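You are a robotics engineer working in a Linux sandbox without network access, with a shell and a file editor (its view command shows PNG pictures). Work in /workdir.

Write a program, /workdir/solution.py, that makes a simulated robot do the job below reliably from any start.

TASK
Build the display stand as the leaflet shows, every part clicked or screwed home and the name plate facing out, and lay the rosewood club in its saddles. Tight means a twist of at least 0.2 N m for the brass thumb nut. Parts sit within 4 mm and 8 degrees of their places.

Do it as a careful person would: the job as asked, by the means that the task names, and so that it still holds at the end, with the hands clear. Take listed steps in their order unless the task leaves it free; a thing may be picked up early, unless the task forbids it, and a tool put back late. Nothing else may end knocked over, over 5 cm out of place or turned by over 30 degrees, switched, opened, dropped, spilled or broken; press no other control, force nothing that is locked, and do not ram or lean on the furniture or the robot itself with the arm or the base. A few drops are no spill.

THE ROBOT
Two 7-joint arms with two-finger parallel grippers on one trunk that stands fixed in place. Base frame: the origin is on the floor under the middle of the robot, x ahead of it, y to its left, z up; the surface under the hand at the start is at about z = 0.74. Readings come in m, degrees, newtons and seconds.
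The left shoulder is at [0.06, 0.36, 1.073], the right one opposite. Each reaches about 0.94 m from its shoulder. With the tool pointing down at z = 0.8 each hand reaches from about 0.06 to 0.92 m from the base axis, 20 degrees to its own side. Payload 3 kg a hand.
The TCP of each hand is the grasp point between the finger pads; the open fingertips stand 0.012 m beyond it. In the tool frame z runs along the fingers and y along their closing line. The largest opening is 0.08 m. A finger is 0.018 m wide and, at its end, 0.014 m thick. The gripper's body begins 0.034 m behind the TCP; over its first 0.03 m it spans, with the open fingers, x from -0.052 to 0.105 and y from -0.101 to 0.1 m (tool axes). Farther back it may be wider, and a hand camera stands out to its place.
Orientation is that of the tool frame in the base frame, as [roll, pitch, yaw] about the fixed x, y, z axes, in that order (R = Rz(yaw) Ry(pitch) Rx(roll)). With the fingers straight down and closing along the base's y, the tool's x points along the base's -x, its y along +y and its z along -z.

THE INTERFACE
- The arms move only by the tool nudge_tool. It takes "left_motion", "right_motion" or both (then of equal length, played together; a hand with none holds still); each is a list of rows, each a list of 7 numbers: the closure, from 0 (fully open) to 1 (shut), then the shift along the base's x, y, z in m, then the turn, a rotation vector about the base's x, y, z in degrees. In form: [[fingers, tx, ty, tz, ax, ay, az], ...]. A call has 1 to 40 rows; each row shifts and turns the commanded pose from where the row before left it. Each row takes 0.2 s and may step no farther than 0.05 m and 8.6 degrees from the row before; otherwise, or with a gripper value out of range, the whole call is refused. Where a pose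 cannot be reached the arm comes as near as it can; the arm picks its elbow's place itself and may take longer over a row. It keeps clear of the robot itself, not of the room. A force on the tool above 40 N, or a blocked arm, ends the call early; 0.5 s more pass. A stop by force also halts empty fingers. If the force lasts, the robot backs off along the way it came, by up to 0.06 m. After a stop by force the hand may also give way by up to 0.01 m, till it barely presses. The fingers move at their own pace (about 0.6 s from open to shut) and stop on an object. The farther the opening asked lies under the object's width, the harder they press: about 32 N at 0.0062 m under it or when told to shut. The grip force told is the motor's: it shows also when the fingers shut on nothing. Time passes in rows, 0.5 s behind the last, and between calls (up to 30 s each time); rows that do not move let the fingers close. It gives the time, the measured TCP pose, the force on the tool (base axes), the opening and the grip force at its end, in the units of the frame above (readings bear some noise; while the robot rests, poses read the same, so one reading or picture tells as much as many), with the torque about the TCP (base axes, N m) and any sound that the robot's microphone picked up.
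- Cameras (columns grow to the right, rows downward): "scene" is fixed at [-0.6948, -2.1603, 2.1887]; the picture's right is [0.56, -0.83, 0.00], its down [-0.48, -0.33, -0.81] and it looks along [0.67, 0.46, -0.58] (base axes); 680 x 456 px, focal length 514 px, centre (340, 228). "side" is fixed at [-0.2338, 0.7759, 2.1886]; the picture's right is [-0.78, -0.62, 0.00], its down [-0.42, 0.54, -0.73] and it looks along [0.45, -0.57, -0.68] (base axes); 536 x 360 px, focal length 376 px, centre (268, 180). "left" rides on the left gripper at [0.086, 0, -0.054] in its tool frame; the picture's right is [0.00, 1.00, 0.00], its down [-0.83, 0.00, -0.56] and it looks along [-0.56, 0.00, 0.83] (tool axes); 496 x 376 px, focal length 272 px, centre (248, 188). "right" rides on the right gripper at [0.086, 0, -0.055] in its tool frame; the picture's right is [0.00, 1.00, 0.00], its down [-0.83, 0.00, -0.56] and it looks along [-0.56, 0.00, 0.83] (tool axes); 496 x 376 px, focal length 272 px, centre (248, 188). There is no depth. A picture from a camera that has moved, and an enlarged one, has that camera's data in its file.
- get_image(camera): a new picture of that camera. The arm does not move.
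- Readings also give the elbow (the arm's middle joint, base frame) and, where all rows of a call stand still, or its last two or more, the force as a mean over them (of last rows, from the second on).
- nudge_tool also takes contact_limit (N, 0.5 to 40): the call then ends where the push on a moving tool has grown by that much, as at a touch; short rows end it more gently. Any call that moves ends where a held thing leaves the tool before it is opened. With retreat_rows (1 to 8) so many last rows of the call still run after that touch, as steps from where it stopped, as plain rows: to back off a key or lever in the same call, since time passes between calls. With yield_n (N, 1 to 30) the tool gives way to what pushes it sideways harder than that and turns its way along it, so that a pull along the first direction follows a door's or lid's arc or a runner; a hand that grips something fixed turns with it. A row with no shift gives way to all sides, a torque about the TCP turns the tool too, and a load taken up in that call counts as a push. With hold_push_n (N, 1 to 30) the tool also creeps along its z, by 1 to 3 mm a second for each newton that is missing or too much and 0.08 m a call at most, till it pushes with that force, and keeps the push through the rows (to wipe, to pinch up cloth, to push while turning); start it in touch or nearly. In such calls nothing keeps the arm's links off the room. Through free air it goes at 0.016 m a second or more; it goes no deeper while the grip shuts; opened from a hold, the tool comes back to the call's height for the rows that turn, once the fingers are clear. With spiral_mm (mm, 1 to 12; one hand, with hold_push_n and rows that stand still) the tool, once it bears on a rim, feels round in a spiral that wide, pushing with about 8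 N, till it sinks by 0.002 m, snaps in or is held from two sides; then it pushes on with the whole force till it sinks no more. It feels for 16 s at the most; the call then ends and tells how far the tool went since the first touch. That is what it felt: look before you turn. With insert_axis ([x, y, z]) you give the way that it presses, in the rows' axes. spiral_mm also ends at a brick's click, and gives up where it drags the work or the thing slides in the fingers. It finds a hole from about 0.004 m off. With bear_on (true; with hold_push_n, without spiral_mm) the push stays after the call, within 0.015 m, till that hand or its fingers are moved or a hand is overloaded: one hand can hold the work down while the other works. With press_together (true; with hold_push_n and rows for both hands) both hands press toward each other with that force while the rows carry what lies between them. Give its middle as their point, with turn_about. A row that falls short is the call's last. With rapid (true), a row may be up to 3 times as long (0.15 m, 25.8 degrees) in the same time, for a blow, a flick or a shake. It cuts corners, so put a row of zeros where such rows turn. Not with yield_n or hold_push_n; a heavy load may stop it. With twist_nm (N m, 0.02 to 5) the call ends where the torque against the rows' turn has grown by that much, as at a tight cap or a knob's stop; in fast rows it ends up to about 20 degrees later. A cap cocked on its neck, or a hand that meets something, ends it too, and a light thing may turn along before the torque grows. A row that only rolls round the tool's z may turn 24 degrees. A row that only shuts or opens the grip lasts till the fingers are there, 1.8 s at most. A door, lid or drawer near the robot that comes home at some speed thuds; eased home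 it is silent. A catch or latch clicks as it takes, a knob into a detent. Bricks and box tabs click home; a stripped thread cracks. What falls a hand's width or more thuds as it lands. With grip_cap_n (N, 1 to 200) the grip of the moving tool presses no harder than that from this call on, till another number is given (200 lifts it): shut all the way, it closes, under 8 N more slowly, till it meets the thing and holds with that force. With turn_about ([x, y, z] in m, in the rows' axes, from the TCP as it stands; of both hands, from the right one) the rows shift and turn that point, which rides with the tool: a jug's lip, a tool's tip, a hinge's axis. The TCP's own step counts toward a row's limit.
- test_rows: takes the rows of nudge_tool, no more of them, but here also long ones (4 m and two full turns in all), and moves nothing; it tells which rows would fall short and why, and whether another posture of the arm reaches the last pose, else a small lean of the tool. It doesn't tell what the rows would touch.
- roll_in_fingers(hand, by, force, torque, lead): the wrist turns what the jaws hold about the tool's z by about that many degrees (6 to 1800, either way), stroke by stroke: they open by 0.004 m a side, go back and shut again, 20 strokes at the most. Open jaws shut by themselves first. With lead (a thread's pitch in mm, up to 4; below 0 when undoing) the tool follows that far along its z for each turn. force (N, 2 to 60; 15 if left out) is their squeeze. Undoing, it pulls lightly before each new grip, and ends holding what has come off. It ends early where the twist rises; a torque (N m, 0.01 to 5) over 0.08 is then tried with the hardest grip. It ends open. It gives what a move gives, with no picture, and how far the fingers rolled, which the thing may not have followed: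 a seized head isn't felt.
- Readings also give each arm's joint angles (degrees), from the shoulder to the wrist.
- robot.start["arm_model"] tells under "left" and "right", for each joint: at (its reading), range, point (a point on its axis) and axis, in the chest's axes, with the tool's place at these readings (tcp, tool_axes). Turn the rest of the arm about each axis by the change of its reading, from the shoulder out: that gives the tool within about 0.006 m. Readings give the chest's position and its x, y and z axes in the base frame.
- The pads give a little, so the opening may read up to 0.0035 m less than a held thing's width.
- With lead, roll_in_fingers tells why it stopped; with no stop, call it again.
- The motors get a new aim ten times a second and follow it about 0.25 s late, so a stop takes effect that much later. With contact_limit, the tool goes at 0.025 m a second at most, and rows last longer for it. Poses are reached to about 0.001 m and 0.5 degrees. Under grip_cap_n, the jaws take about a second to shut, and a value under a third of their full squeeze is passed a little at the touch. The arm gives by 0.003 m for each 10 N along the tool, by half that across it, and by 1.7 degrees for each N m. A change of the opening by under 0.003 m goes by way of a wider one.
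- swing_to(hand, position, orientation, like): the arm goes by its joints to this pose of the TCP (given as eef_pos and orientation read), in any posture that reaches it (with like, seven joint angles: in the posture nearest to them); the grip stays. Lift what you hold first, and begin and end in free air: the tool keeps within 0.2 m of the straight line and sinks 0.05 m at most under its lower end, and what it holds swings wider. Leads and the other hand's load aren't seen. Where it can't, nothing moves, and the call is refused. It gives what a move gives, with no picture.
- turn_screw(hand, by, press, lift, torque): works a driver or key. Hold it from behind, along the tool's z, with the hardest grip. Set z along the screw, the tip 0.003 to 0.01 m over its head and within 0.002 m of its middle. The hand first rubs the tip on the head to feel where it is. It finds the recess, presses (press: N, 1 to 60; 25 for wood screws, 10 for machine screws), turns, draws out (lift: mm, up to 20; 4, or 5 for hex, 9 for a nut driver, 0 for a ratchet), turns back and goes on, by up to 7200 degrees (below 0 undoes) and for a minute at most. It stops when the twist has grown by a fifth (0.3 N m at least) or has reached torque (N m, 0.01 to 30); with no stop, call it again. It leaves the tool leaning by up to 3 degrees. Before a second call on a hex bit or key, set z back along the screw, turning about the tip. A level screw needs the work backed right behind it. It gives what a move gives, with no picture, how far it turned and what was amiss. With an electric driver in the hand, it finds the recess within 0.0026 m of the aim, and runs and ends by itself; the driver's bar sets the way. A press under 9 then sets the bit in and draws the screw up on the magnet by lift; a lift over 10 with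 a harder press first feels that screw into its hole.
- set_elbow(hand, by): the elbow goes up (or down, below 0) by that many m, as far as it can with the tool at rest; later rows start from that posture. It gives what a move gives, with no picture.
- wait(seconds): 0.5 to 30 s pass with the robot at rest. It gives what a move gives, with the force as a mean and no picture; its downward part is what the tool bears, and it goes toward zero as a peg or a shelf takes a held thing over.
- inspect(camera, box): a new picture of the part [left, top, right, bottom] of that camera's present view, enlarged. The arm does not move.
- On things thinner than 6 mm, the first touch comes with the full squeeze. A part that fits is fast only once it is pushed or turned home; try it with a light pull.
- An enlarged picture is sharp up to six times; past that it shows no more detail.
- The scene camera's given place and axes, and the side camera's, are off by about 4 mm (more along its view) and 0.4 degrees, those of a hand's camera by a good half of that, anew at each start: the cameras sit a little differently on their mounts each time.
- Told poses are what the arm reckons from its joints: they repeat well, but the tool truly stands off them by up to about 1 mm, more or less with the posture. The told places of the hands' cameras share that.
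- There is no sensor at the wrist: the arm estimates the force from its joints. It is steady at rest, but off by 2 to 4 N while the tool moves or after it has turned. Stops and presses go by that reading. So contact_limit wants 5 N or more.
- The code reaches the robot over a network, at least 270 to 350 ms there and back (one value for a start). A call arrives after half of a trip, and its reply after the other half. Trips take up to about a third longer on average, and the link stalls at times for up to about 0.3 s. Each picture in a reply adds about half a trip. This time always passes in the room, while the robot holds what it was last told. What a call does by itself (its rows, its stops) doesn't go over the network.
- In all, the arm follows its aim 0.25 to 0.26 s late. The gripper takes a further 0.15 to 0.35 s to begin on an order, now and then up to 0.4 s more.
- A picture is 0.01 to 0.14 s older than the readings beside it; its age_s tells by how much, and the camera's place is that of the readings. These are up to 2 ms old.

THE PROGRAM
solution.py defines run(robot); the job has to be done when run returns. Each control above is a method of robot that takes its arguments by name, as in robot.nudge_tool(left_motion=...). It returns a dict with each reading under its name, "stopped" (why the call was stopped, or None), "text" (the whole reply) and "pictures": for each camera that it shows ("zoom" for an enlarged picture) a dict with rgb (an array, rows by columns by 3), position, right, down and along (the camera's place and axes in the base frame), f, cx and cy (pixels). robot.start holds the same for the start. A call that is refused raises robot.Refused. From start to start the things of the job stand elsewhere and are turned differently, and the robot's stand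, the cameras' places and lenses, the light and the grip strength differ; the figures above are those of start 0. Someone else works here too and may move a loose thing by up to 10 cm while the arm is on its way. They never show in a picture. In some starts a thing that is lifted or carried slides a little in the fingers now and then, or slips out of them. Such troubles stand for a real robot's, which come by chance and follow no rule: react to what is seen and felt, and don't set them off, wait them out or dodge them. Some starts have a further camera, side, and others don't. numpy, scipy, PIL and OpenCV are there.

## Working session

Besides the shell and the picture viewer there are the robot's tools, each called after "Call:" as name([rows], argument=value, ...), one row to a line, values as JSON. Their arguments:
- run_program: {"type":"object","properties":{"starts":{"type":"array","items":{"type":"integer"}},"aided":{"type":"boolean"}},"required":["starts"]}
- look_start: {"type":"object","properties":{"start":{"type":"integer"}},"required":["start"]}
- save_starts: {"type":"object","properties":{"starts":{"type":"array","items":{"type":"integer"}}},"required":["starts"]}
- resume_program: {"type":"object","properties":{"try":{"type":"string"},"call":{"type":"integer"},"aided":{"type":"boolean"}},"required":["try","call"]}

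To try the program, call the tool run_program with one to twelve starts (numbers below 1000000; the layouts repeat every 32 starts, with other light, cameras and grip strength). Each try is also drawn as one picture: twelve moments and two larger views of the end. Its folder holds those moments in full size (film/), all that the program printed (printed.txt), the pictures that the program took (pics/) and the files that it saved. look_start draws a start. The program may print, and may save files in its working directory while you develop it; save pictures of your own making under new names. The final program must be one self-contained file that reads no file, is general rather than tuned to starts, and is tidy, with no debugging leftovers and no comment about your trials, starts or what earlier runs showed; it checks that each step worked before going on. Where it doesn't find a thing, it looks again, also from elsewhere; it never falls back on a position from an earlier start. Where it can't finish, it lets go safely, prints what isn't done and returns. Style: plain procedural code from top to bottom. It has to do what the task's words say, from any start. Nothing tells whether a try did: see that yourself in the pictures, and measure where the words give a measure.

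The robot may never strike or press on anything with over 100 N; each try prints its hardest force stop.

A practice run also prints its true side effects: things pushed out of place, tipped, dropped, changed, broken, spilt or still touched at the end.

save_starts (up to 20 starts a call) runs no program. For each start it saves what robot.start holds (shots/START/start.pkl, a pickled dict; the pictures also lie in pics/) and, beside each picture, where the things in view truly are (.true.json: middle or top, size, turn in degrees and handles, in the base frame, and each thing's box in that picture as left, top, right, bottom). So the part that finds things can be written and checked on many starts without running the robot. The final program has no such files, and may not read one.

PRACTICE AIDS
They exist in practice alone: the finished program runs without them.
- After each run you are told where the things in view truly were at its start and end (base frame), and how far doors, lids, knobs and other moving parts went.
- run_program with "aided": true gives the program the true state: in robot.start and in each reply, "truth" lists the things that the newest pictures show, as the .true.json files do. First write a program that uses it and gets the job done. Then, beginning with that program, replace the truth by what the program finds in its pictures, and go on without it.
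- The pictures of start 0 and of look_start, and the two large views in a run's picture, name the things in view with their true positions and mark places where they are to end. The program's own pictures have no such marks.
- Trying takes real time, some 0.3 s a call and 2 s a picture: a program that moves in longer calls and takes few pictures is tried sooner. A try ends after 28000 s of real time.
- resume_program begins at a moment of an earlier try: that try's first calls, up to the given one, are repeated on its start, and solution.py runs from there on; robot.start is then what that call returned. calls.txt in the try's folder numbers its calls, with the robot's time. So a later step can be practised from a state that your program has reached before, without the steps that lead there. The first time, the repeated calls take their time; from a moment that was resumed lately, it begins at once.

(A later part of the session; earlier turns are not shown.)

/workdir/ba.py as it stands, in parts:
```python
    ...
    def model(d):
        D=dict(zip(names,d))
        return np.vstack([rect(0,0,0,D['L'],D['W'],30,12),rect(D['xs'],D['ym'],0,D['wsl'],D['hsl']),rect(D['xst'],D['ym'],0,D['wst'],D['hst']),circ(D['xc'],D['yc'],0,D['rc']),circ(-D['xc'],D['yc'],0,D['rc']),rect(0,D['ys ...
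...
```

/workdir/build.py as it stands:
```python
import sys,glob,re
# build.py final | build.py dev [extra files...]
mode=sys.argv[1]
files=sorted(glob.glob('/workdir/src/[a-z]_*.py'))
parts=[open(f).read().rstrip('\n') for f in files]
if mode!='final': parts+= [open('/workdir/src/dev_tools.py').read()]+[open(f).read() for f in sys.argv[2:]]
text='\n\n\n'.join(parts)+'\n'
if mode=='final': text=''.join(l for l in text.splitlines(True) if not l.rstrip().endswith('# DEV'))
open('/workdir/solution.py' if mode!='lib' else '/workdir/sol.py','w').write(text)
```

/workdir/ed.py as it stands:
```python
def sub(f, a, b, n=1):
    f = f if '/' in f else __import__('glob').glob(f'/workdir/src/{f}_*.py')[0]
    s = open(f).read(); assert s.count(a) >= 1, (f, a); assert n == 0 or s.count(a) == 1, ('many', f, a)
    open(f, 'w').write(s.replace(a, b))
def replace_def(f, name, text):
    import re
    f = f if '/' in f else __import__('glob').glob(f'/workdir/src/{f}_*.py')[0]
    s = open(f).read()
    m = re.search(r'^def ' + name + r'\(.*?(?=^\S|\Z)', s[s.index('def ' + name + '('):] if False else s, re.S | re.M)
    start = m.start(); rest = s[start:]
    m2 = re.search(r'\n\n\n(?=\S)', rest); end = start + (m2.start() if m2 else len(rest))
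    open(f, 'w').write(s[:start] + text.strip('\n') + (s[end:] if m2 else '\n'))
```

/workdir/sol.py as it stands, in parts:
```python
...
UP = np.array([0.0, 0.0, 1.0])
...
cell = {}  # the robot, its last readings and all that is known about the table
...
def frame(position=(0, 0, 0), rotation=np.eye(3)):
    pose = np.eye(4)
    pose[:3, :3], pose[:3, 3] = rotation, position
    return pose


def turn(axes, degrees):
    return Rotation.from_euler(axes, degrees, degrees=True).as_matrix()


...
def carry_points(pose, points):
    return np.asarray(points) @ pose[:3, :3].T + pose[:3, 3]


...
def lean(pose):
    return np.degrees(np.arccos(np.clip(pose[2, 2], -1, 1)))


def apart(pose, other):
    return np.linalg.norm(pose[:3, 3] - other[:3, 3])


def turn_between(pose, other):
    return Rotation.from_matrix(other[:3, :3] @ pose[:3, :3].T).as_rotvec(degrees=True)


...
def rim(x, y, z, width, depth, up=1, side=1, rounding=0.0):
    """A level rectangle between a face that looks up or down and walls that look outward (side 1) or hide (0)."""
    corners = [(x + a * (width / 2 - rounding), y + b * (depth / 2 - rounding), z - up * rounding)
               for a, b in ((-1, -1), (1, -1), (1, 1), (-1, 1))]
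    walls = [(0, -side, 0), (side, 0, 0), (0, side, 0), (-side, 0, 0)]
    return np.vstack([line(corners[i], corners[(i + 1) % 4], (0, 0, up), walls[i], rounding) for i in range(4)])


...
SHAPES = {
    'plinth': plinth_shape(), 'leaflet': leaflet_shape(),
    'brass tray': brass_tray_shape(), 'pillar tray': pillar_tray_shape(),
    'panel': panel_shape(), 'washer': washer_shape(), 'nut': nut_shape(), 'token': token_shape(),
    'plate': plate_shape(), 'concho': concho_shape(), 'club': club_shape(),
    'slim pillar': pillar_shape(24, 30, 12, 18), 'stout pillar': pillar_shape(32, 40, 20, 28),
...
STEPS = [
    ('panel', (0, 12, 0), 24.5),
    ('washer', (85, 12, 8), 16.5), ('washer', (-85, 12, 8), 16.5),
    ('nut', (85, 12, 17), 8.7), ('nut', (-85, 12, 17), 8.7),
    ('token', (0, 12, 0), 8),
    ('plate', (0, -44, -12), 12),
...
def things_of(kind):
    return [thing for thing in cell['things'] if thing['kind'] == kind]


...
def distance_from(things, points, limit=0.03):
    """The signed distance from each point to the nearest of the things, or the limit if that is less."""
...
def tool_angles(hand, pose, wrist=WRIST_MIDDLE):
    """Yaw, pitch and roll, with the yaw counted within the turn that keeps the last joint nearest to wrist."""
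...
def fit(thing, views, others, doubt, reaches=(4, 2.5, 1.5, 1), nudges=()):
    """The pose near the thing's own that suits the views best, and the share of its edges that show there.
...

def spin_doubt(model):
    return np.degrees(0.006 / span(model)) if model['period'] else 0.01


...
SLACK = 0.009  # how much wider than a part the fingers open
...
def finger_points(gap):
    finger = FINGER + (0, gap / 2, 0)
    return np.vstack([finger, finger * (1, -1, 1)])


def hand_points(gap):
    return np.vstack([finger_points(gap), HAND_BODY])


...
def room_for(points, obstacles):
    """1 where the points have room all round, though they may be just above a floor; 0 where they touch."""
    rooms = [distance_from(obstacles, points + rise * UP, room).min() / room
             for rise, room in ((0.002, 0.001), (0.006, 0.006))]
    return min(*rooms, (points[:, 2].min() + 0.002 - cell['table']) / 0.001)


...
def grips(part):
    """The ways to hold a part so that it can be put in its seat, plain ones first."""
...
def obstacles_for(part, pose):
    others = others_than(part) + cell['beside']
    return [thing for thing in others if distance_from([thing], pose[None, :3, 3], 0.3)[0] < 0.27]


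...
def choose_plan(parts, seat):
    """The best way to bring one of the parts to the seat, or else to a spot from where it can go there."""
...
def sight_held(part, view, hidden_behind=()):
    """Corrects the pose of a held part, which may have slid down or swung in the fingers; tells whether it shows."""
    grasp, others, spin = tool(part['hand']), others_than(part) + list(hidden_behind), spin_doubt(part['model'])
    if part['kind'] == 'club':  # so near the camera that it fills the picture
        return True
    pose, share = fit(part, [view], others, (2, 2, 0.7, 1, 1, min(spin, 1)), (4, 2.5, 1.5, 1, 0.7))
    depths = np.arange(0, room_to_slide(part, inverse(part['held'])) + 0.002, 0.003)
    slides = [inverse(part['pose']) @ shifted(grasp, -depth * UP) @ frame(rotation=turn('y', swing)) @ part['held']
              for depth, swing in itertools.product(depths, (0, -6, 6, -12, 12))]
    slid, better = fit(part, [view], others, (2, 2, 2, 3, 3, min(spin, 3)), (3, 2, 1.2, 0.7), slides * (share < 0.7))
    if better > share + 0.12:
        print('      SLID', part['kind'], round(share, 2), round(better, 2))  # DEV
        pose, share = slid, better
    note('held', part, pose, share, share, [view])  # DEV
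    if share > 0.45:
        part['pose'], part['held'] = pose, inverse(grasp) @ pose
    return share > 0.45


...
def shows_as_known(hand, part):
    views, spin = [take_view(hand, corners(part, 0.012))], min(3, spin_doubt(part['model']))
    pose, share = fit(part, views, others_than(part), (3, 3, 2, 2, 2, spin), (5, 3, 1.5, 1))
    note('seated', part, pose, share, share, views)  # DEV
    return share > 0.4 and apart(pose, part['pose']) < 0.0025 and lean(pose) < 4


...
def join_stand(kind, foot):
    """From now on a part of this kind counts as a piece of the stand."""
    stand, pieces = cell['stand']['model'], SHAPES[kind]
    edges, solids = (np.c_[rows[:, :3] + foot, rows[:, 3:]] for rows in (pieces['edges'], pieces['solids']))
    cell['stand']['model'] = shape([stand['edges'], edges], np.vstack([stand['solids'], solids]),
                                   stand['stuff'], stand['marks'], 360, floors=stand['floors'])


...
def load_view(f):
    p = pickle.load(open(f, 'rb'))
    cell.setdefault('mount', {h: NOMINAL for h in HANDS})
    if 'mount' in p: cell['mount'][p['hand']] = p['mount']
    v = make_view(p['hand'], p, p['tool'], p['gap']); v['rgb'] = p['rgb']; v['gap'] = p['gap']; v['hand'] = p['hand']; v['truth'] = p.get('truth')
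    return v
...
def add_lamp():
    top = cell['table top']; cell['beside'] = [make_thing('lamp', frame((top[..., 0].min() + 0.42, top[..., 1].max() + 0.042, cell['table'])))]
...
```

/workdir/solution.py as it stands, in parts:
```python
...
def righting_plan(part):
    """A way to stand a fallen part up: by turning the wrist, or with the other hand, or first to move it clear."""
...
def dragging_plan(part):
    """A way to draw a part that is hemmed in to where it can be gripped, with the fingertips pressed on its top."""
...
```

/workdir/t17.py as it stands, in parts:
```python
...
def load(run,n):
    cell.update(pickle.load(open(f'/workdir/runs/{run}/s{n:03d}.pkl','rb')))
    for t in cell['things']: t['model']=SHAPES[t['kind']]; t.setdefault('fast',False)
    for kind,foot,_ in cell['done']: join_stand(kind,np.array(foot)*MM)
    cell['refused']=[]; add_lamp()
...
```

View /workdir/m.png

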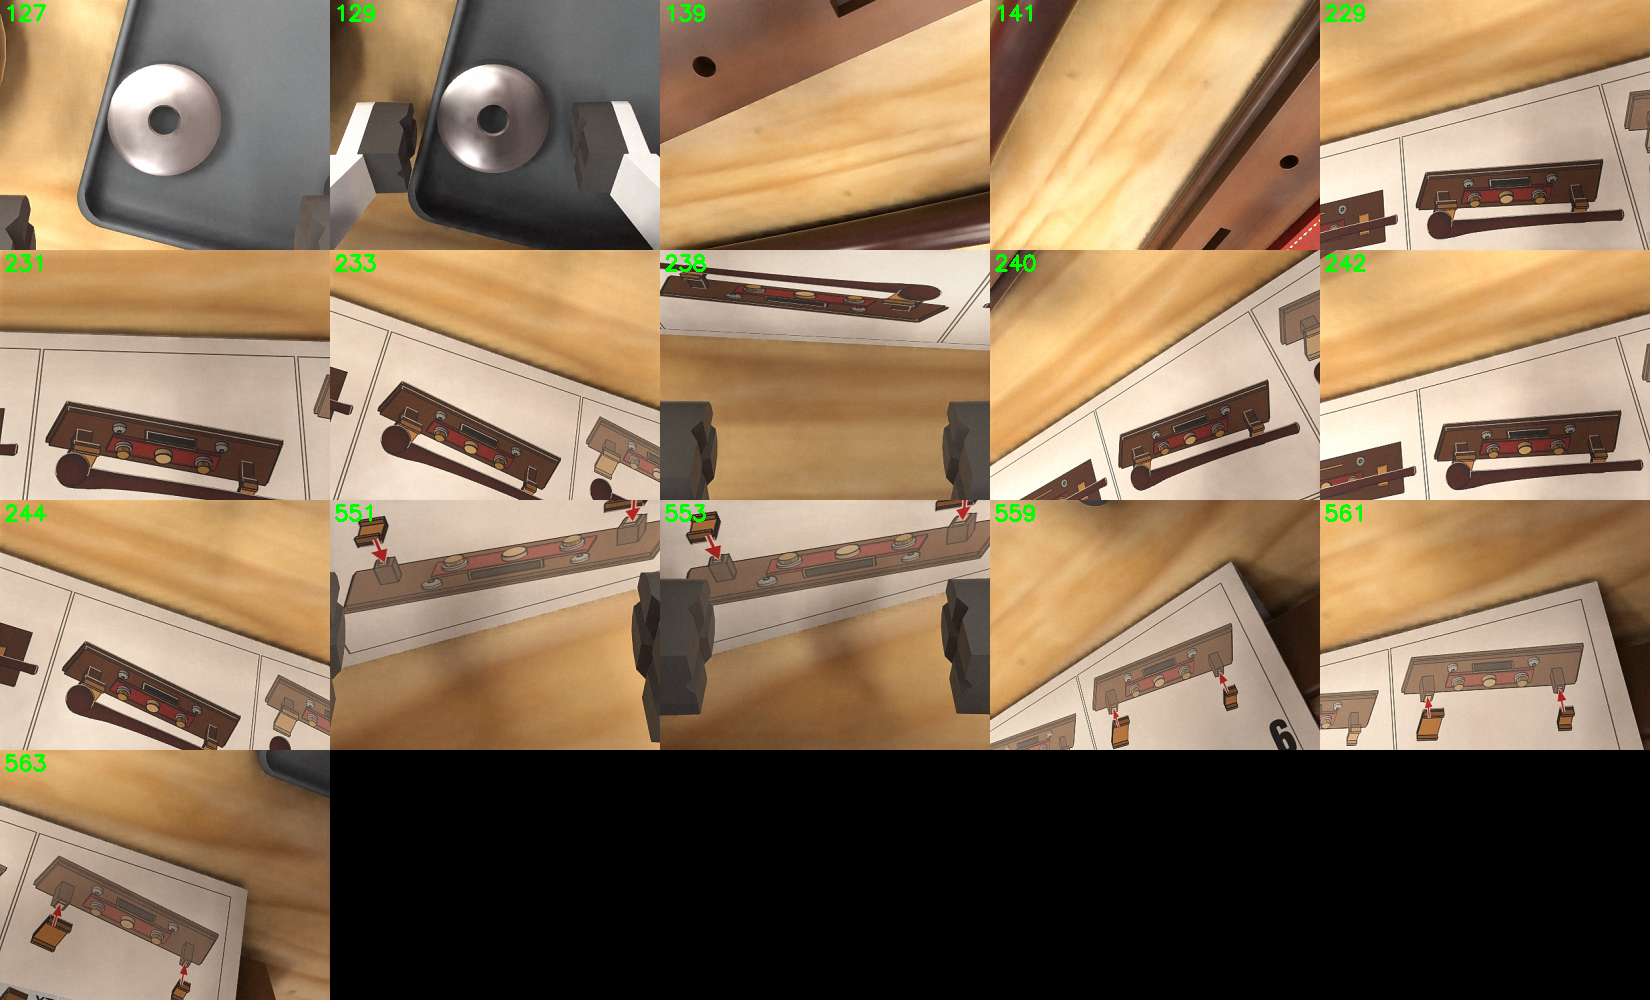

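View /workdir/m2.png

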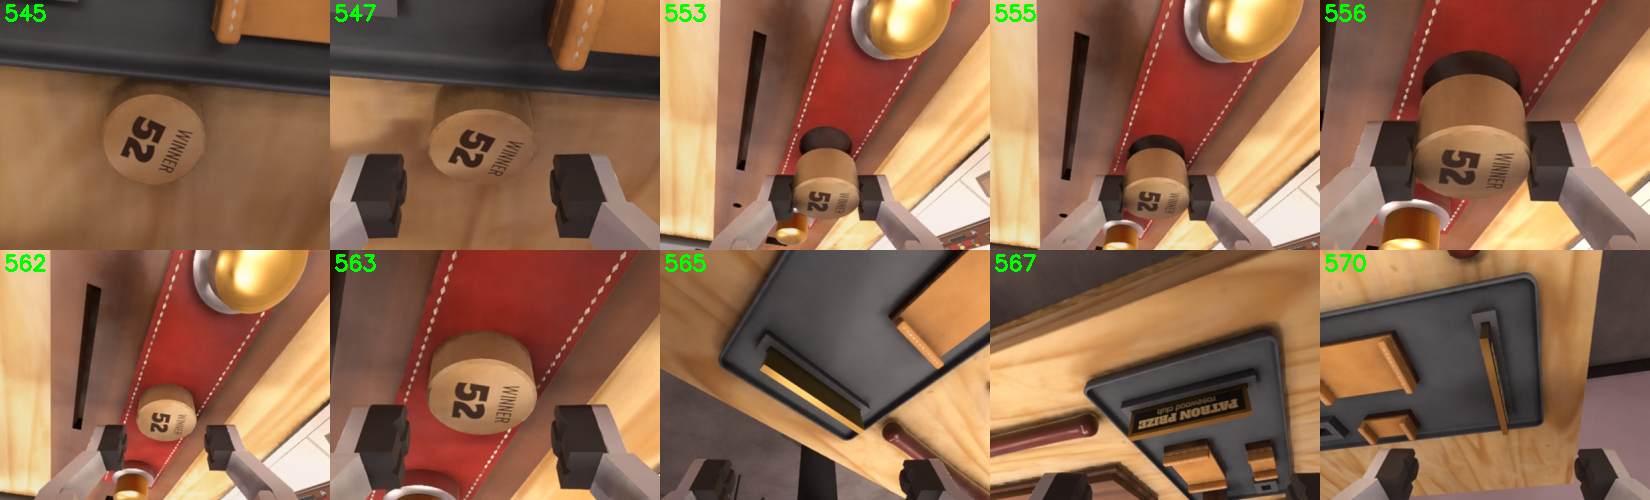

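```bash
cd /workdir && python - <<'E'
from ed import *
sub('e', "def spin_doubt(model):", '''def twists_for(model):
    """Further poses to begin a fit from for a lettered round part, which may turn a little as it is gripped."""
    return [frame(rotation=turn('z', spin)) for spin in (-18, -12, -6, 6, 12, 18) if model['lathe'] and model['period']]


def spin_doubt(model):''')
sub('g', "    pose, share = fit(part, [view], others, (2, 2, 0.7, 1, 1, min(spin, 1)), (4, 2.5, 1.5, 1, 0.7))\n",
 "    twists = twists_for(part['model'])\n    pose, share = fit(part, [view], others, (2, 2, 0.7, 1, 1, min(spin, 3 if twists else 1)), (4, 2.5, 1.5, 1, 0.7),\n                      twists)\n")
sub('h', "(3, 3, 2, 2, 2, spin), (5, 3, 1.5, 1))\n", "(3, 3, 2, 2, 2, spin), (5, 3, 1.5, 1), twists_for(part['model']))\n")
sub('h', "    return share > 0.4 and apart(pose, part['pose']) < 0.0025 and lean(pose) < 4\n",
 "    spun = abs(turn_between(part['pose'], pose)[2])\n    return share > 0.4 and apart(pose, part['pose']) < 0.0025 and lean(pose) < 4 and spun < 6\n")
E
python build.py lib; sed -n 58,63p src/dev_tools.py | cut -c1-250; sed -n 79,83p src/dev_tools.py | cut -c1-400
cat > t43.py <<'E'
import sys,glob,pickle,os
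from multiprocessing import Pool
import sol
from sol import *
def one(f):
    d=pickle.load(open(f,'rb'))
    return d
d=pickle.load(open(sorted(glob.glob('runs/043_start191/n*_held.pkl'))[0],'rb'))
sys.stdout.write(str(type(d))+str([ (k,type(v).__name__) for k,v in d.items()] if isinstance(d,dict) else [type(x).__name__ for x in d])+'\n')
E
python t43.py; grep -h "held token\|seated token" runs/043_start191/log.txt
```

```text
def load_view(f):
    p = pickle.load(open(f, 'rb'))
    cell.setdefault('mount', {h: NOMINAL for h in HANDS})
    if 'mount' in p: cell['mount'][p['hand']] = p['mount']
    v = make_view(p['hand'], p, p['tool'], p['gap']); v['rgb'] = p['rgb']; v['gap'] = p['gap']; v['hand'] = p['hand']; v['truth'] = p.get('truth')
    return v
def note(what, thing, pose, share, rating, views):
    d = inverse(thing['pose']) @ pose
    print(f"      {what} {thing['kind']} v{views[-1].get('n')} share {share:.2f} rating {rating:.2f} moved", (d[:3, 3] * 1e3).round(1), Rotation.from_matrix(d[:3, :3]).as_rotvec(degrees=True).round(1))
    pickle.dump(dict(what=what, thing=thing, pose=pose, share=share, views=[v.get('n') for v in views], others=[o for o in cell['things'] if o['kind'] != thing['kind'] or apart(o['pose'], thing['pose']) > 0.02], table=cell['table']), open(f"n{views[-1].get('n'):03d}_{what}.pkl", 'wb'))

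<class 'dict'>[('what', 'str'), ('thing', 'dict'), ('pose', 'ndarray'), ('share', 'float'), ('views', 'list'), ('others', 'list'), ('table', 'float64')]
      held token v62 share 0.74 rating 0.74 moved [0.1 0.  0.1] [ 0.1 -0.2 -0.1]
      held token v64 share 0.75 rating 0.75 moved [-0.1 -0.   0. ] [-0.2  0.1 -0.1]
      seated token v66 share 0.77 rating 0.77 moved [0.3 0.4 0.4] [-0.2 -0.2  0.1]
```

```bash
cd /workdir && nproc && cat > t43.py <<'E'
import os; os.environ['OMP_NUM_THREADS']='1'
import sys,glob,pickle,time as T
from multiprocessing import Pool
from sol import *
def one(f):
    d=pickle.load(open(f,'rb'))
    if d['thing']['kind']!='token': return None
    cell['table']=d['table']; cell.setdefault('lens',{})
    v=load_view(os.path.dirname(f)+f"/v{d['views'][-1]:03d}.pkl"); out=[]; t0=T.time()
    for err in (0,-12,9,20):
        part=dict(d['thing'],pose=d['pose']@frame(rotation=turn('z',err)))
        if d['what']=='held':
            old=fit(part,[v],d['others'],(2,2,0.7,1,1,1),(4,2.5,1.5,1,0.7))
            new=fit(part,[v],d['others'],(2,2,0.7,1,1,3),(4,2.5,1.5,1,0.7),twists_for(part['model']))
        else:
            old=fit(part,[v],d['others'],(3,3,2,2,2,3),(5,3,1.5,1))
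            new=fit(part,[v],d['others'],(3,3,2,2,2,3),(5,3,1.5,1),twists_for(part['model']))
        out.append(f"{err:+d}: old {turn_between(d['pose'],old[0])[2]:+5.1f} new {turn_between(d['pose'],new[0])[2]:+5.1f} ({new[1]:.2f},{apart(new[0],d['pose'])*1e3:.1f})")
    return f"{f[14:]} "+' | '.join(out)
fs=[f for r in glob.glob('runs/043_*') for f in glob.glob(r+'/n*_held.pkl')+glob.glob(r+'/n*_seated.pkl')]
with Pool(4) as p:
    for r in p.map(one,sorted(fs)):
        if r: sys.stdout.write(r+'\n')
E
time timeout 150 python t43.py
```

```text
2
183/n179_held.pkl +0: old  +0.0 new  +0.1 (0.75,0.2) | -12: old -11.8 new  +1.4 (0.76,0.3) | +9: old  +8.6 new  +0.8 (0.75,0.2) | +20: old +20.0 new  +0.5 (0.75,0.2)
183/n181_held.pkl +0: old  +0.1 new  +0.2 (0.76,0.1) | -12: old -11.9 new  +0.2 (0.76,0.1) | +9: old  +8.7 new  -0.3 (0.75,0.1) | +20: old +20.0 new  +0.6 (0.75,0.1)
183/n183_seated.pkl +0: old  +0.1 new  +0.1 (0.80,0.1) | -12: old  -8.8 new  +0.1 (0.80,0.1) | +9: old  +6.5 new  -0.9 (0.79,0.2) | +20: old +20.8 new  +0.8 (0.79,0.1)
190/n088_held.pkl +0: old  -0.1 new  -0.7 (0.80,0.2) | -12: old -11.9 new  -0.7 (0.80,0.2) | +9: old  +8.8 new  +1.1 (0.80,0.2) | +20: old +19.9 new  +0.3 (0.81,0.2)
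190/n090_held.pkl +0: old  -0.2 new  -0.9 (0.74,0.0) | -12: old -11.9 new  -0.9 (0.74,0.0) | +9: old  +8.8 new  -1.9 (0.74,0.1) | +20: old +19.9 new  +0.1 (0.74,0.0)
190/n092_seated.pkl +0: old  -0.1 new  -0.1 (0.79,0.1) | -12: old -10.4 new  -0.1 (0.79,0.1) | +9: old  +6.1 new  -1.7 (0.78,0.1) | +20: old +19.5 new  +1.0 (0.79,0.1)
191/n062_held.pkl +0: old  -0.1 new  -0.4 (0.75,0.0) | -12: old -11.8 new  -0.4 (0.75,0.0) | +9: old  +8.5 new  +0.9 (0.75,0.1) | +20: old +19.9 new  +0.5 (0.75,0.0)
191/n064_held.pkl +0: old  -0.1 new  -0.2 (0.75,0.0) | -12: old -11.6 new  -0.2 (0.75,0.0) | +9: old  +8.4 new  +0.7 (0.75,0.0) | +20: old +20.0 new  +0.5 (0.75,0.0)
191/n066_seated.pkl +0: old  +0.2 new  +0.2 (0.77,0.1) | -12: old  -8.5 new  +0.2 (0.77,0.1) | +9: old  +6.3 new  -1.3 (0.76,0.1) | +20: old +21.3 new  +1.1 (0.76,0.1)
192/n073_held.pkl +0: old  +0.1 new  +0.5 (0.82,0.0) | -12: old -11.9 new  +0.5 (0.82,0.0) | +9: old  +8.7 new  +1.8 (0.82,0.0) | +20: old +19.9 new  +1.2 (0.82,0.0)
192/n075_held.pkl +0: old  +0.1 new  +0.3 (0.74,0.1) | -12: old -11.8 new  +0.3 (0.74,0.1) | +9: old  +8.4 new  +1.3 (0.75,0.2) | +20: old +20.0 new  +0.9 (0.73,0.2)
192/n077_seated.pkl +0: old  +0.1 new  +0.1 (0.77,0.1) | -12: old -10.3 new  +0.1 (0.77,0.1) | +9: old  +6.1 new  -1.5 (0.76,0.2) | +20: old +19.4 new  +1.2 (0.77,0.1)
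193/n086_held.pkl +0: old  +0.0 new  +0.0 (0.80,0.1) | -12: old -11.9 new  +0.0 (0.80,0.1) | +9: old  +8.7 new  -0.6 (0.80,0.1) | +20: old +20.0 new  +0.4 (0.80,0.1)
193/n088_held.pkl +0: old  -0.0 new  -0.1 (0.82,0.0) | -12: old -12.0 new  -0.1 (0.82,0.0) | +9: old  +8.6 new  -0.6 (0.82,0.0) | +20: old +20.0 new  +0.3 (0.82,0.0)
193/n090_seated.pkl +0: old  -0.1 new  -0.1 (0.77,0.6) | -12: old  -7.6 new  -0.1 (0.77,0.6) | +9: old  +6.1 new  -1.1 (0.77,0.6) | +20: old +21.1 new  +0.5 (0.76,0.5)
194/n062_held.pkl +0: old  +0.1 new  +0.2 (0.78,0.1) | -12: old -11.8 new  +0.2 (0.78,0.1) | +9: old  +8.6 new  +1.6 (0.79,0.1) | +20: old +19.9 new  +1.1 (0.79,0.1)
194/n064_held.pkl +0: old  +0.1 new  +0.4 (0.74,0.0) | -12: old -11.7 new  +0.4 (0.74,0.0) | +9: old  +8.7 new  +1.9 (0.74,0.2) | +20: old +20.0 new  +1.4 (0.74,0.1)
194/n066_seated.pkl +0: old  -0.1 new  -0.1 (0.73,0.1) | -12: old  -9.8 new  -0.1 (0.73,0.1) | +9: old  +5.8 new  -1.4 (0.72,0.1) | +20: old +19.2 new  +0.9 (0.73,0.2)
195/n070_held.pkl +0: old  -0.0 new  -0.0 (0.84,0.1) | -12: old -11.6 new  -0.0 (0.84,0.1) | +9: old  +8.5 new  +0.9 (0.85,0.1) | +20: old +20.0 new  +0.5 (0.84,0.1)
195/n072_held.pkl +0: old  -0.0 new  -0.1 (0.78,0.0) | -12: old -11.5 new  -0.1 (0.78,0.0) | +9: old  +8.5 new  +0.4 (0.78,0.0) | +20: old +20.0 new  +0.3 (0.78,0.0)
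195/n074_seated.pkl +0: old  -0.1 new  +1.2 (0.89,0.0) | -12: old  -8.9 new  -0.1 (0.88,0.0) | +9: old  +6.0 new  -1.2 (0.87,0.1) | +20: old +19.4 new  +0.7 (0.88,0.0)
196/n062_held.pkl +0: old  -0.1 new  -0.3 (0.89,0.1) | -12: old -11.7 new  -0.3 (0.89,0.1) | +9: old  +8.6 new  -0.8 (0.88,0.1) | +20: old +20.1 new  +0.1 (0.88,0.1)
196/n064_held.pkl +0: old  -0.1 new  -0.2 (0.83,0.0) | -12: old -11.6 new  -0.2 (0.83,0.0) | +9: old  +8.6 new  -0.9 (0.84,0.1) | +20: old +20.0 new  +0.2 (0.83,0.0)
196/n066_seated.pkl +0: old  -0.0 new  -0.0 (0.82,0.1) | -12: old  -8.3 new  -0.0 (0.82,0.1) | +9: old  +5.5 new  -0.9 (0.80,0.2) | +20: old +19.8 new  +0.6 (0.82,0.2)
197/n096_held.pkl +0: old  -0.0 new  -0.1 (0.86,0.1) | -12: old -11.7 new  -0.1 (0.86,0.1) | +9: old  +8.6 new  -0.8 (0.86,0.1) | +20: old +20.1 new  +0.4 (0.85,0.1)
197/n098_held.pkl +0: old  +0.0 new  +0.0 (0.81,0.0) | -12: old -11.6 new  +0.0 (0.81,0.0) | +9: old  +8.5 new  +0.9 (0.82,0.1) | +20: old +20.1 new  +0.5 (0.81,0.0)
197/n100_seated.pkl +0: old  +0.0 new  +0.0 (0.80,0.0) | -12: old  -8.0 new  +0.0 (0.80,0.0) | +9: old  +5.0 new  -1.1 (0.78,0.1) | +20: old +20.7 new  +0.7 (0.79,0.2)
198/n094_held.pkl +0: old  +0.0 new  +0.1 (0.87,0.1) | -12: old -11.8 new  +0.1 (0.87,0.1) | +9: old  +8.3 new  +1.4 (0.86,0.1) | +20: old +20.0 new  +0.3 (0.86,0.1)
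198/n097_held.pkl +0: old  -0.1 new  -0.2 (0.78,0.1) | -12: old -11.8 new  -0.2 (0.78,0.1) | +9: old  +8.5 new  -0.9 (0.78,0.1) | +20: old +20.0 new  +0.2 (0.78,0.1)
198/n099_held.pkl +0: old  -0.0 new  -0.1 (0.76,0.0) | -12: old -11.7 new  -0.1 (0.76,0.0) | +9: old  +8.6 new  -0.7 (0.76,0.1) | +20: old +20.1 new  +0.2 (0.74,0.0)
198/n101_seated.pkl +0: old  +0.1 new  +0.1 (0.80,0.0) | -12: old  -8.3 new  +0.1 (0.80,0.0) | +9: old  +6.0 new  -1.2 (0.78,0.1) | +20: old +20.6 new  +0.9 (0.78,0.1)
real	0m11.646s
user	0m15.818s
sys	0m0.389s
```

```bash
cd /workdir && python build.py final && cp solution.py final_v3.py && python lint.py | grep -v "unused local"; python - <<'E'
import cv2,numpy as np,glob
fs=sorted(glob.glob('runs/048_start209/pics/*.png'),key=lambda f:int(f.split('/')[-1].split('_')[0])); t=[]
for f in fs:
    n=int(f.split('/')[-1].split('_')[0])
    if 143<=n<=186 and 'zoom' not in f:
        im=cv2.resize(cv2.imread(f),(400,303),interpolation=cv2.INTER_AREA); cv2.putText(im,str(n),(4,20),0,0.7,(0,255,0),2); t.append(im)
t+=[t[0]*0]*(-len(t)%5); cv2.imwrite('m.png',np.vstack([np.hstack(t[i:i+5]) for i in range(0,len(t),5)]))
E
sed -n '/^def look_for/,/^def still_there/p' src/g_looking.py; sed -n '/^def examine/,/^def look_for/p' src/g_looking.py; sed -n '/^def recognise/,/^def loose_and/p;/^def overlaps/,/^def upright/p' src/e_finding.py
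```

```text
unused globals ['run']
long lines []
def look_for(kind):
    """Surveys the table for a part that has gone astray, and examines the likely places; tells whether it is found."""
    views = survey_again()
    changed, seen = changed_places(views, 20), []
    for more in None, FURTHER_ROWS:
        views += tour(lookouts(more)) if more else []
        rated = upright_things(table_chart(views, cell_size_for(kind)), views, kind, 8)
        rated = sorted((entry for entry in rated if may_lie(entry[1])), key=lambda entry: -entry[0])
        likely = [middle(thing) for rating, thing in rated if rating > 0.6]
        for place in likely + changed + [middle(thing) for _, thing in rated[:4]]:
            if all(np.linalg.norm((place - other)[:2]) > 0.015 for other in seen):
                seen.append(place)
                if examine(kind, place):
                    return True
    return False


def find_again(part, place, guess=None):
    """Gives up what is known of a part's pose and looks for it, first at this place."""
    cell['things'] = others_than(part)
    found = examine(part['kind'], place, guess)
    if not found:
        look_for(part['kind'])
    return found


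def still_there(hand, part):
def examine(kind, place, guess=None):
    """Looks closely at a place, and takes in a part of this kind that lies there; gives it or None."""
    place = np.r_[place[:2], cell['table'] + floors_at(place, cell['things'], 0)[0] * MM + 0.01]
    views = views_round(place, span(SHAPES[kind]), club_ends(guess) if kind == 'club' and guess is not None else ())
    part = recognise(kind, views, place, guess) if views else None
    if part and kind == 'club':
        sight_ball(part)
    print('! examine', kind, place[:2], part and (part['pose'][:3, 3], round(lean(part['pose']))))  # DEV
    if part:
        part['examined'] = True
        cell['things'].append(part)
    return part


def look_for(kind):
def overlaps(thing, others, share):
    """Whether over this share of a thing would lie within or under the others; trays only count among themselves."""
    inner = carry_points(thing['pose'], body_points(thing['model']))
    rivals = [other for other in others if ('tray' in other['kind']) == ('tray' in thing['kind'])]
    return any(np.mean(distance_from(rivals, inner + rise * UP) < -0.001) > share for rise in (0, 0.007))


def upright_things(chart, views, kind, count):
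def recognise(kind, views, place, guess=None):
    """The part of this kind that close views show near a place, however it lies; None if they show none."""
    def best_fit(poses, *earlier):
        return max([*earlier, *(refined(kind, pose, views) for pose in poses)], key=lambda entry: entry[0])

    best = best_fit([] if guess is None else [guess], (-np.inf, 0, None))
    if best[1] < 0.6:
        best = best_fit(itertools.islice(poses_near(kind, views, place), 48), best)
    if 0.2 < best[1] < 0.6 and SHAPES[kind]['lathe']:
        best = best_fit(tumbled(best[2]), best)
    _, share, part = best
    if kind == 'plate' and share > 0.45:
        part = refined(kind, as_it_reads(part, views), views)[2]
        print('      letters', cell['letters'])  # DEV
    if kind == 'club' and share > 0.45:
        lay_level(part)
    cell['fits'] = [best]  # DEV
    if part: note('recognise', make_thing(kind, part['pose'] if guess is None else guess), part['pose'], share, best[0], views)  # DEV
    return part if share > 0.45 else None


def loose_and_mounted():
```

View /workdir/m.png

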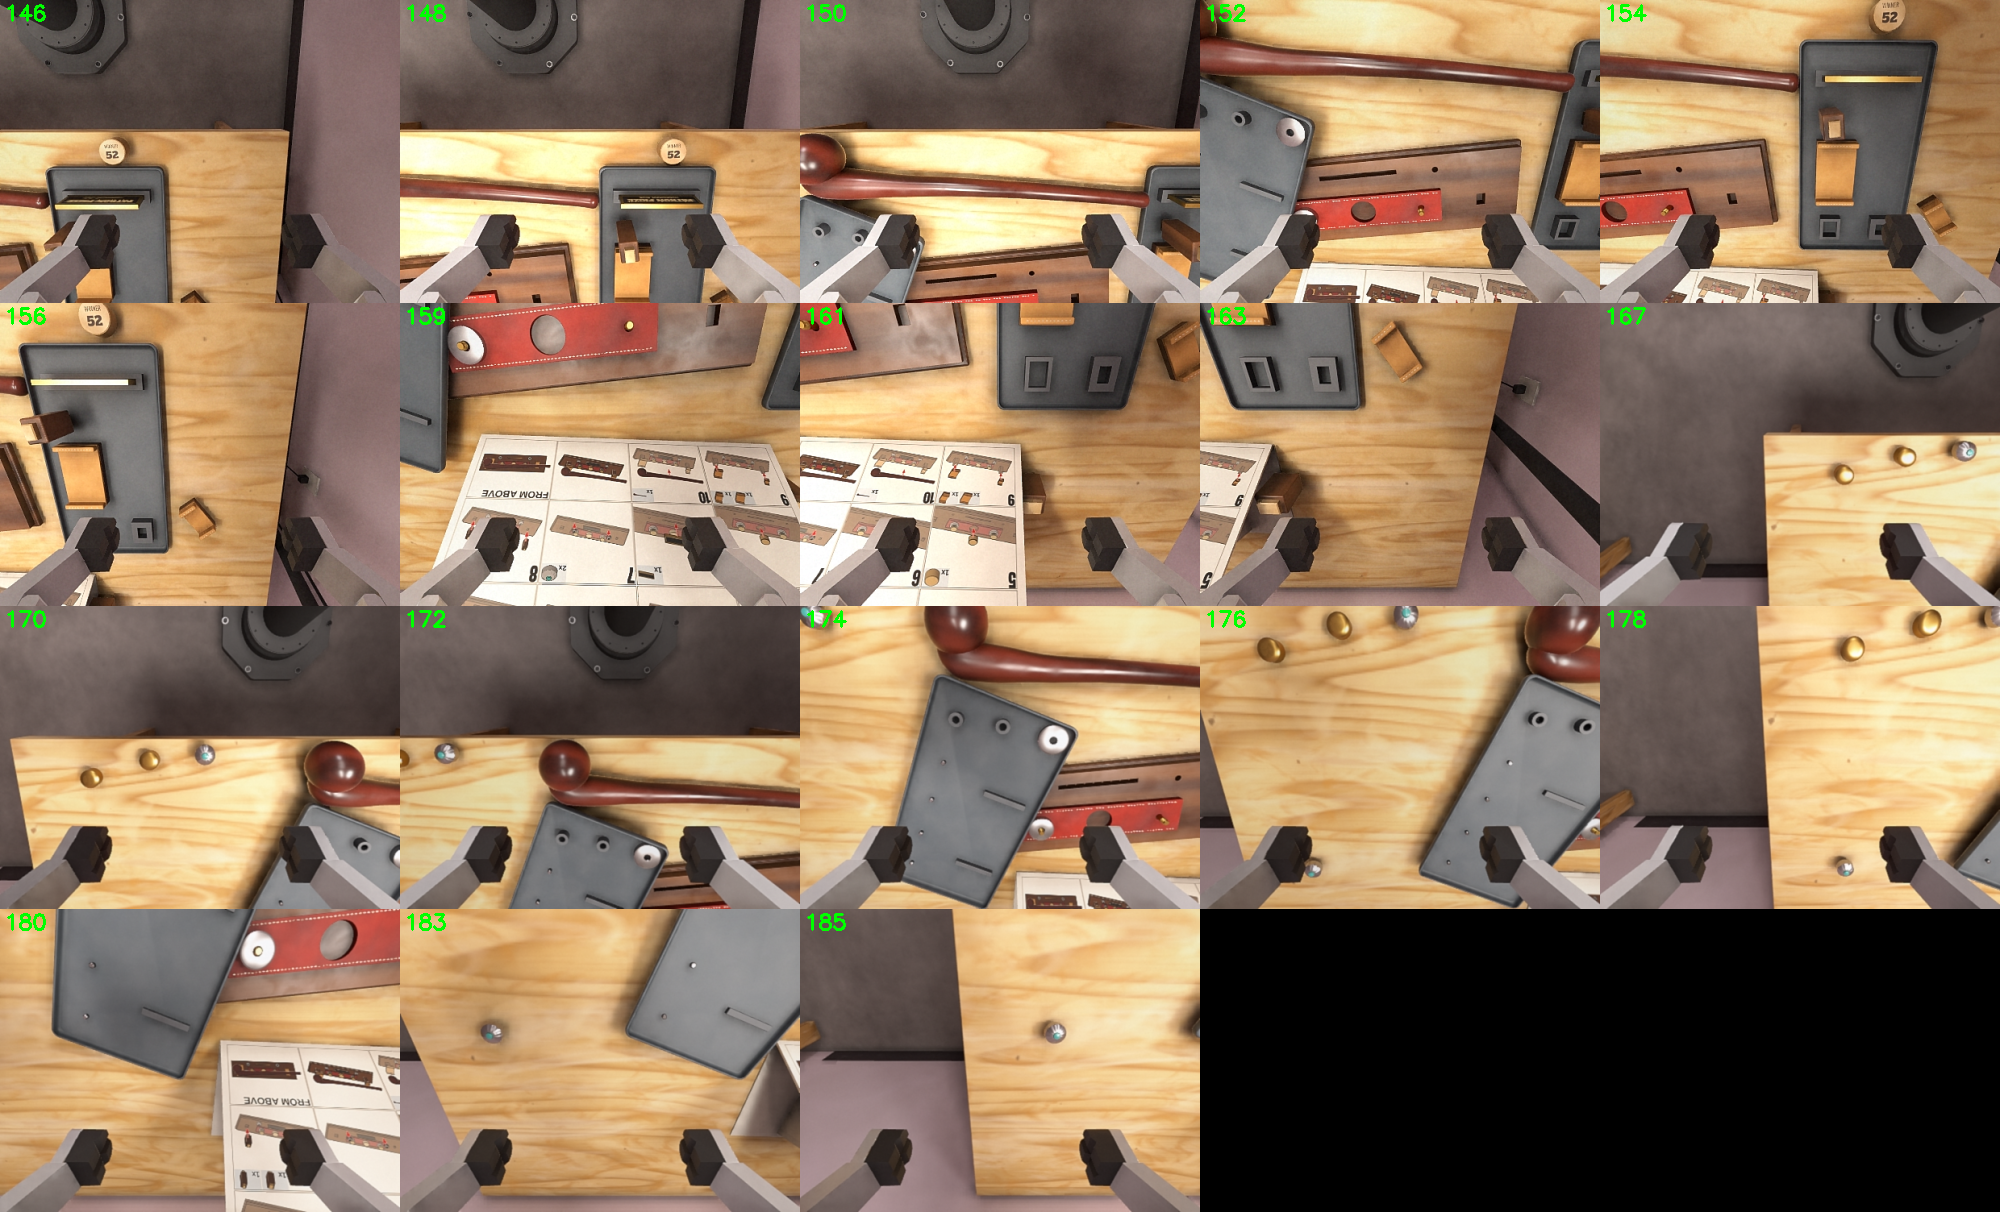

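```bash
cd /workdir && sed -n 1,12p src/f_planning.py; sed -n '/^def make_grip/,/^def least_cost/p' src/f_planning.py; sed -n 91,103p src/dev_tools.py | cut -c1-260
```

```text
# ---------------------------------------------------------------- planning grips and ways

# Boxes round a finger (from its pad outward) and round the rest of the hand: two corners and a spacing, in mm.
FINGER_BOXES = [((-9, 0, -8), (9, 14.5, 12), 4), ((-10, 7, -20), (10, 22, -8), 6), ((-12, 8, -34), (12, 29, -20), 6)]
BODY_BOXES = [((-32, -101, -70), (32, 101, -34), 9), ((-52, -18, -70), (105, 18, -34), 9),
              ((-55, -100, -130), (105, 100, -100), 30), ((-60, -60, -300), (60, 60, -130), 40)]
FINGER, HAND_BODY = (np.vstack([skin(*box) for box in boxes]) for boxes in (FINGER_BOXES, BODY_BOXES))
SLACK = 0.009  # how much wider than a part the fingers open
DETOUR = 0.4  # the cost of setting a part down on the way


def other_hand(hand):
def make_grip(pose, width, cost):
    """A grip: the tool's pose in the part's frame, the part's width there (given in mm), and how awkward it is."""
    return dict(pose=pose, width=width * MM, cost=cost)


def fits_hand(model, grip):
    """Whether the shape is clear of the open fingers and of the palm."""
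    points = carry_points(grip['pose'], finger_points(grip['width'] + SLACK))
    palm = carry_points(grip['pose'], HAND_BODY[HAND_BODY[:, 2] > -0.05])
    return distance_to(model['solids'], points).min() > 0.0005 and distance_to(model['solids'], palm).min() > 0.003


def grips(part):
    """The ways to hold a part so that it can be put in its seat, plain ones first."""
    model, found = part['model'], []
    tilts = [(pitch, 0) for pitch in range(-50, 51, 10)]
    tilts += list(itertools.product((-20, 0, 20), (-16, -8, 8, 16))) if part['kind'] == 'club' else []
    for (rank, handle), (yaw, width), (pitch, roll) in itertools.product(
            enumerate(model['handles']), model['widths'].items(), tilts):
        pose = tool_pose(np.array(handle) * MM, yaw, pitch, roll)
        tips = carry_points(pose, finger_points(width * MM + SLACK))
        pose = shifted(pose, (pose[2, 3] - 0.012 - tips[:, 2].min()) * UP)
        found.append(make_grip(pose, width, (pitch / 42) ** 2 + (roll / 25) ** 2 + 0.06 * rank))
    return sorted((grip for grip in found if fits_hand(model, grip)), key=lambda grip: grip['cost'])


def was_refused(hand, place):
    return any(hand == other and apart(place, pose) < 0.006 and np.linalg.norm(turn_between(place, pose)) < 8
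               for other, pose in cell['refused'])


def best_stance(hand, grip, pose, period, obstacles):
    """Of the turns that leave a part at this pose the same, the one that suits the grip best, with its rating."""
    options = []
    for spin in range(0, 360, period or 15):
        turned = pose @ frame(rotation=turn('z', spin))
        place = turned @ grip['pose']
        ease = min(1.6 - 3 * abs(place[2, 1]), (-place[2, 2] - 0.1) / 0.3)
        if ease > 0 and reach_margin(hand, place) > 0 and not was_refused(hand, place):
            options.append((min(ease, arm_ease(hand, place)), turned))
    best = 0, None
    for ease, turned in sorted(options, key=lambda option: -option[0]):
        if ease > best[0]:
            place = turned @ grip['pose']
            room = room_for(carry_points(place, hand_points(grip['width'] + SLACK)), obstacles)
            rating = min(ease, room, arm_ease(hand, raised(place)) if room > best[0] else 0)
            best = max(best, (rating, turned), key=lambda entry: entry[0])
    return best


def obstacles_for(part, pose):
    others = others_than(part) + cell['beside']
    return [thing for thing in others if distance_from([thing], pose[None, :3, 3], 0.3)[0] < 0.27]


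def stances(part, pose, choice, period, only=None):
    """For each hand and grip that can hold the part at this pose: the cost, and the pose turned to suit."""
    obstacles, found = obstacles_for(part, pose), {}
    for (number, grip), hand in itertools.product(enumerate(choice), HANDS):
        if only is None or (hand, number) in only:
            rating, turned = best_stance(hand, grip, pose, period, obstacles)
            if rating > 0.1:
                found[hand, number] = dict(cost=2 * (1 - rating) ** 2 + grip['cost'] / 2, pose=turned, grip=grip)
    return found


def least_cost(found):
def restore(robot, folder, n):
    cell.update(pickle.load(open(f'/workdir/runs/{folder}/s{n:03d}.pkl', 'rb')))
    cell.update(robot=Spy(robot), reading=robot.start); cell['robot'].n = n
    mounts = dict(cell['mount']); views = []
    for f, stop in cell['overview']:
        if not f.startswith('/workdir'): f = f'/workdir/runs/{folder}/' + os.path.basename(f)
        views.append(dict(load_view(f), stop=stop, file=f, n=0))
    cell['overview'] = views; cell['mount'] = mounts; add_lamp()
    for t in cell['things']: t['model'] = SHAPES[t['kind']]; t.setdefault('fast', False)
    for kind, foot, _ in cell['done']: join_stand(kind, np.array(foot) * MM)
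    import glob
    cell.setdefault('at first', pickle.load(open(sorted(glob.glob(f'/workdir/runs/{folder}/s*.pkl'))[0], 'rb'))['things'])
```

```bash
cd /workdir && cp sol.py sol_old.py && python - <<'E'
from ed import *
sub('f', "def best_stance(", '''def would_pinch(place, width, obstacles):
    """Whether the fingers would shut on something that stands right beside the part, such as a tray's rim."""
    return distance_from(obstacles, carry_points(place, finger_points(width + SLACK / 2)) + 0.002 * UP).min() < 0


def best_stance(''')
sub('f', "            best = max(best, (rating, turned), key=lambda entry: entry[0])\n",
 "            if rating > best[0] and not would_pinch(place, grip['width'], obstacles):\n                best = rating, turned\n")
E
python build.py lib && cat > t44.py <<'E'
import os; os.environ['OMP_NUM_THREADS']='1'
import sys,glob,pickle,numpy as np
from multiprocessing import Pool
import sol, sol_old
def setup(M,f):
    M.cell.clear(); M.cell.update(pickle.load(open(f,'rb'))); M.cell['refused']=[]; M.add_lamp()
    for t in M.cell['things']: t['model']=M.SHAPES[t['kind']]; t.setdefault('fast',False)
    for kind,foot,_ in M.cell['done']: M.join_stand(kind,np.array(foot)*M.MM)
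def show(M,p):
    return p and (p['hand'],p['aim'],round(float(p['cost']),2),tuple(M.tool_angles(p['hand'],p['source']@p['grip']['pose']).round().tolist()))
def one(f):
    out=[]
    for M in sol_old,sol:
        setup(M,f)
        if len(M.cell['done'])>=14: return ''
        kind,foot,_=M.STEPS[len(M.cell['done'])]
        if not M.things_of(kind): return ''
        out.append(show(M,M.choose_plan(M.things_of(kind),M.cell['stand']['pose']@M.frame(np.array(foot)*M.MM))))
    return 'same' if out[0]==out[1] else f'DIFF {f} {kind} {out}'
f=sorted(glob.glob('runs/043_start197/s*.pkl'))[1]
for dy in (0.0,0.0005,0.001):
  for M in sol_old,sol:
    setup(M,f); tray=M.things_of('brass tray')[0]; w=M.things_of('washer')[0]
    w['pose']=tray['pose']@M.frame((-0.068+dy,-0.126,0.004))
    g=M.grips(w)[0]; r,t=M.best_stance('right',g,w['pose'],0,M.obstacles_for(w,w['pose']))
    bad=[s for s in range(0,180,15) if M.room_for(M.carry_points(w['pose']@M.frame(rotation=M.turn('z',s))@g['pose'],M.hand_points(g['width']+M.SLACK)),[tray])>0.1]
    pin=[s for s in bad if sol.would_pinch(w['pose']@M.frame(rotation=M.turn('z',s))@g['pose'],g['width'],[tray])]
    sys.stdout.write(f"{M.__name__} dy {dy} open-ok {bad} pinch {pin} plan {show(M,M.choose_plan([w],M.cell['stand']['pose']@M.frame((-0.085,0.012,0.008))))}\n")
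sys.stdout.flush()
fs=sorted(glob.glob('runs/043_start19[0-8]/s*.pkl')); n=0
with Pool(2) as p:
    for r in p.imap_unordered(one,fs[::2]):
        n+=r=='same'
        if r.startswith('DIFF'): sys.stdout.write(r+'\n')
        if n%15==0 and r=='same': sys.stdout.write(f'{n} same\n')
        sys.stdout.flush()
sys.stdout.write(f'done {n} same\n')
E
timeout 100 python t44.py
```

```text
sol_old dy 0.0 open-ok [] pinch [] plan None
sol dy 0.0 open-ok [] pinch [] plan None
sol_old dy 0.0005 open-ok [] pinch [] plan None
sol dy 0.0005 open-ok [] pinch [] plan None
sol_old dy 0.001 open-ok [] pinch [] plan None
sol dy 0.001 open-ok [] pinch [] plan None
15 same
30 same
45 same
60 same
```

```bash
cd /workdir && sed -e 's/(0.0,0.0005,0.001)/(-0.0006,-0.0015)/' -e '/^fs=sorted/,$d' t44.py > t45.py && cat >> t45.py <<'E'
p=sol.righting_plan(w) or sol.dragging_plan(w)
sys.stdout.write(f"fallback {show(sol,p)} {p and ((p['target']-p['source'])[:3,3]*1e3).round()}\n")
E
timeout 40 python t45.py; python build.py final && cp solution.py final_v3.py && python lint.py | grep -v "unused local"; grep -c "DEV" solution.py; diff final_v2.py final_v3.py
```

```text
sol_old dy -0.0006 open-ok [90] pinch [90] plan None
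sol dy -0.0006 open-ok [90] pinch [90] plan None
sol_old dy -0.0015 open-ok [90] pinch [90] plan ('right', 'table', 2.43, (195.0, -30.0, -0.0))
sol dy -0.0015 open-ok [90] pinch [90] plan None
fallback ('right', 'drag', 0.87, (60.0, -0.0, 0.0)) [ 15. -26.   0.]
unused globals ['run']
long lines []
0
883a884,888
> def twists_for(model):
>     """Further poses to begin a fit from for a lettered round part, which may turn a little as it is gripped."""
>     return [frame(rotation=turn('z', spin)) for spin in (-18, -12, -6, 6, 12, 18) if model['lathe'] and model['period']]
> 
> 
1191a1197,1201
> def would_pinch(place, width, obstacles):
>     """Whether the fingers would shut on something that stands right beside the part, such as a tray's rim."""
>     return distance_from(obstacles, carry_points(place, finger_points(width + SLACK / 2)) + 0.002 * UP).min() < 0
> 
> 
1207c1217,1218
<             best = max(best, (rating, turned), key=lambda entry: entry[0])
---
>             if rating > best[0] and not would_pinch(place, grip['width'], obstacles):
>                 best = rating, turned
1697c1708,1710
<     pose, share = fit(part, [view], others, (2, 2, 0.7, 1, 1, min(spin, 1)), (4, 2.5, 1.5, 1, 0.7))
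---
>     twists = twists_for(part['model'])
>     pose, share = fit(part, [view], others, (2, 2, 0.7, 1, 1, min(spin, 3 if twists else 1)), (4, 2.5, 1.5, 1, 0.7),
>                       twists)
2008,2009c2021,2023
<     pose, share = fit(part, views, others_than(part), (3, 3, 2, 2, 2, spin), (5, 3, 1.5, 1))
<     return share > 0.4 and apart(pose, part['pose']) < 0.0025 and lean(pose) < 4
---
>     pose, share = fit(part, views, others_than(part), (3, 3, 2, 2, 2, spin), (5, 3, 1.5, 1), twists_for(part['model']))
>     spun = abs(turn_between(part['pose'], pose)[2])
>     return share > 0.4 and apart(pose, part['pose']) < 0.0025 and lean(pose) < 4 and spun < 6
```

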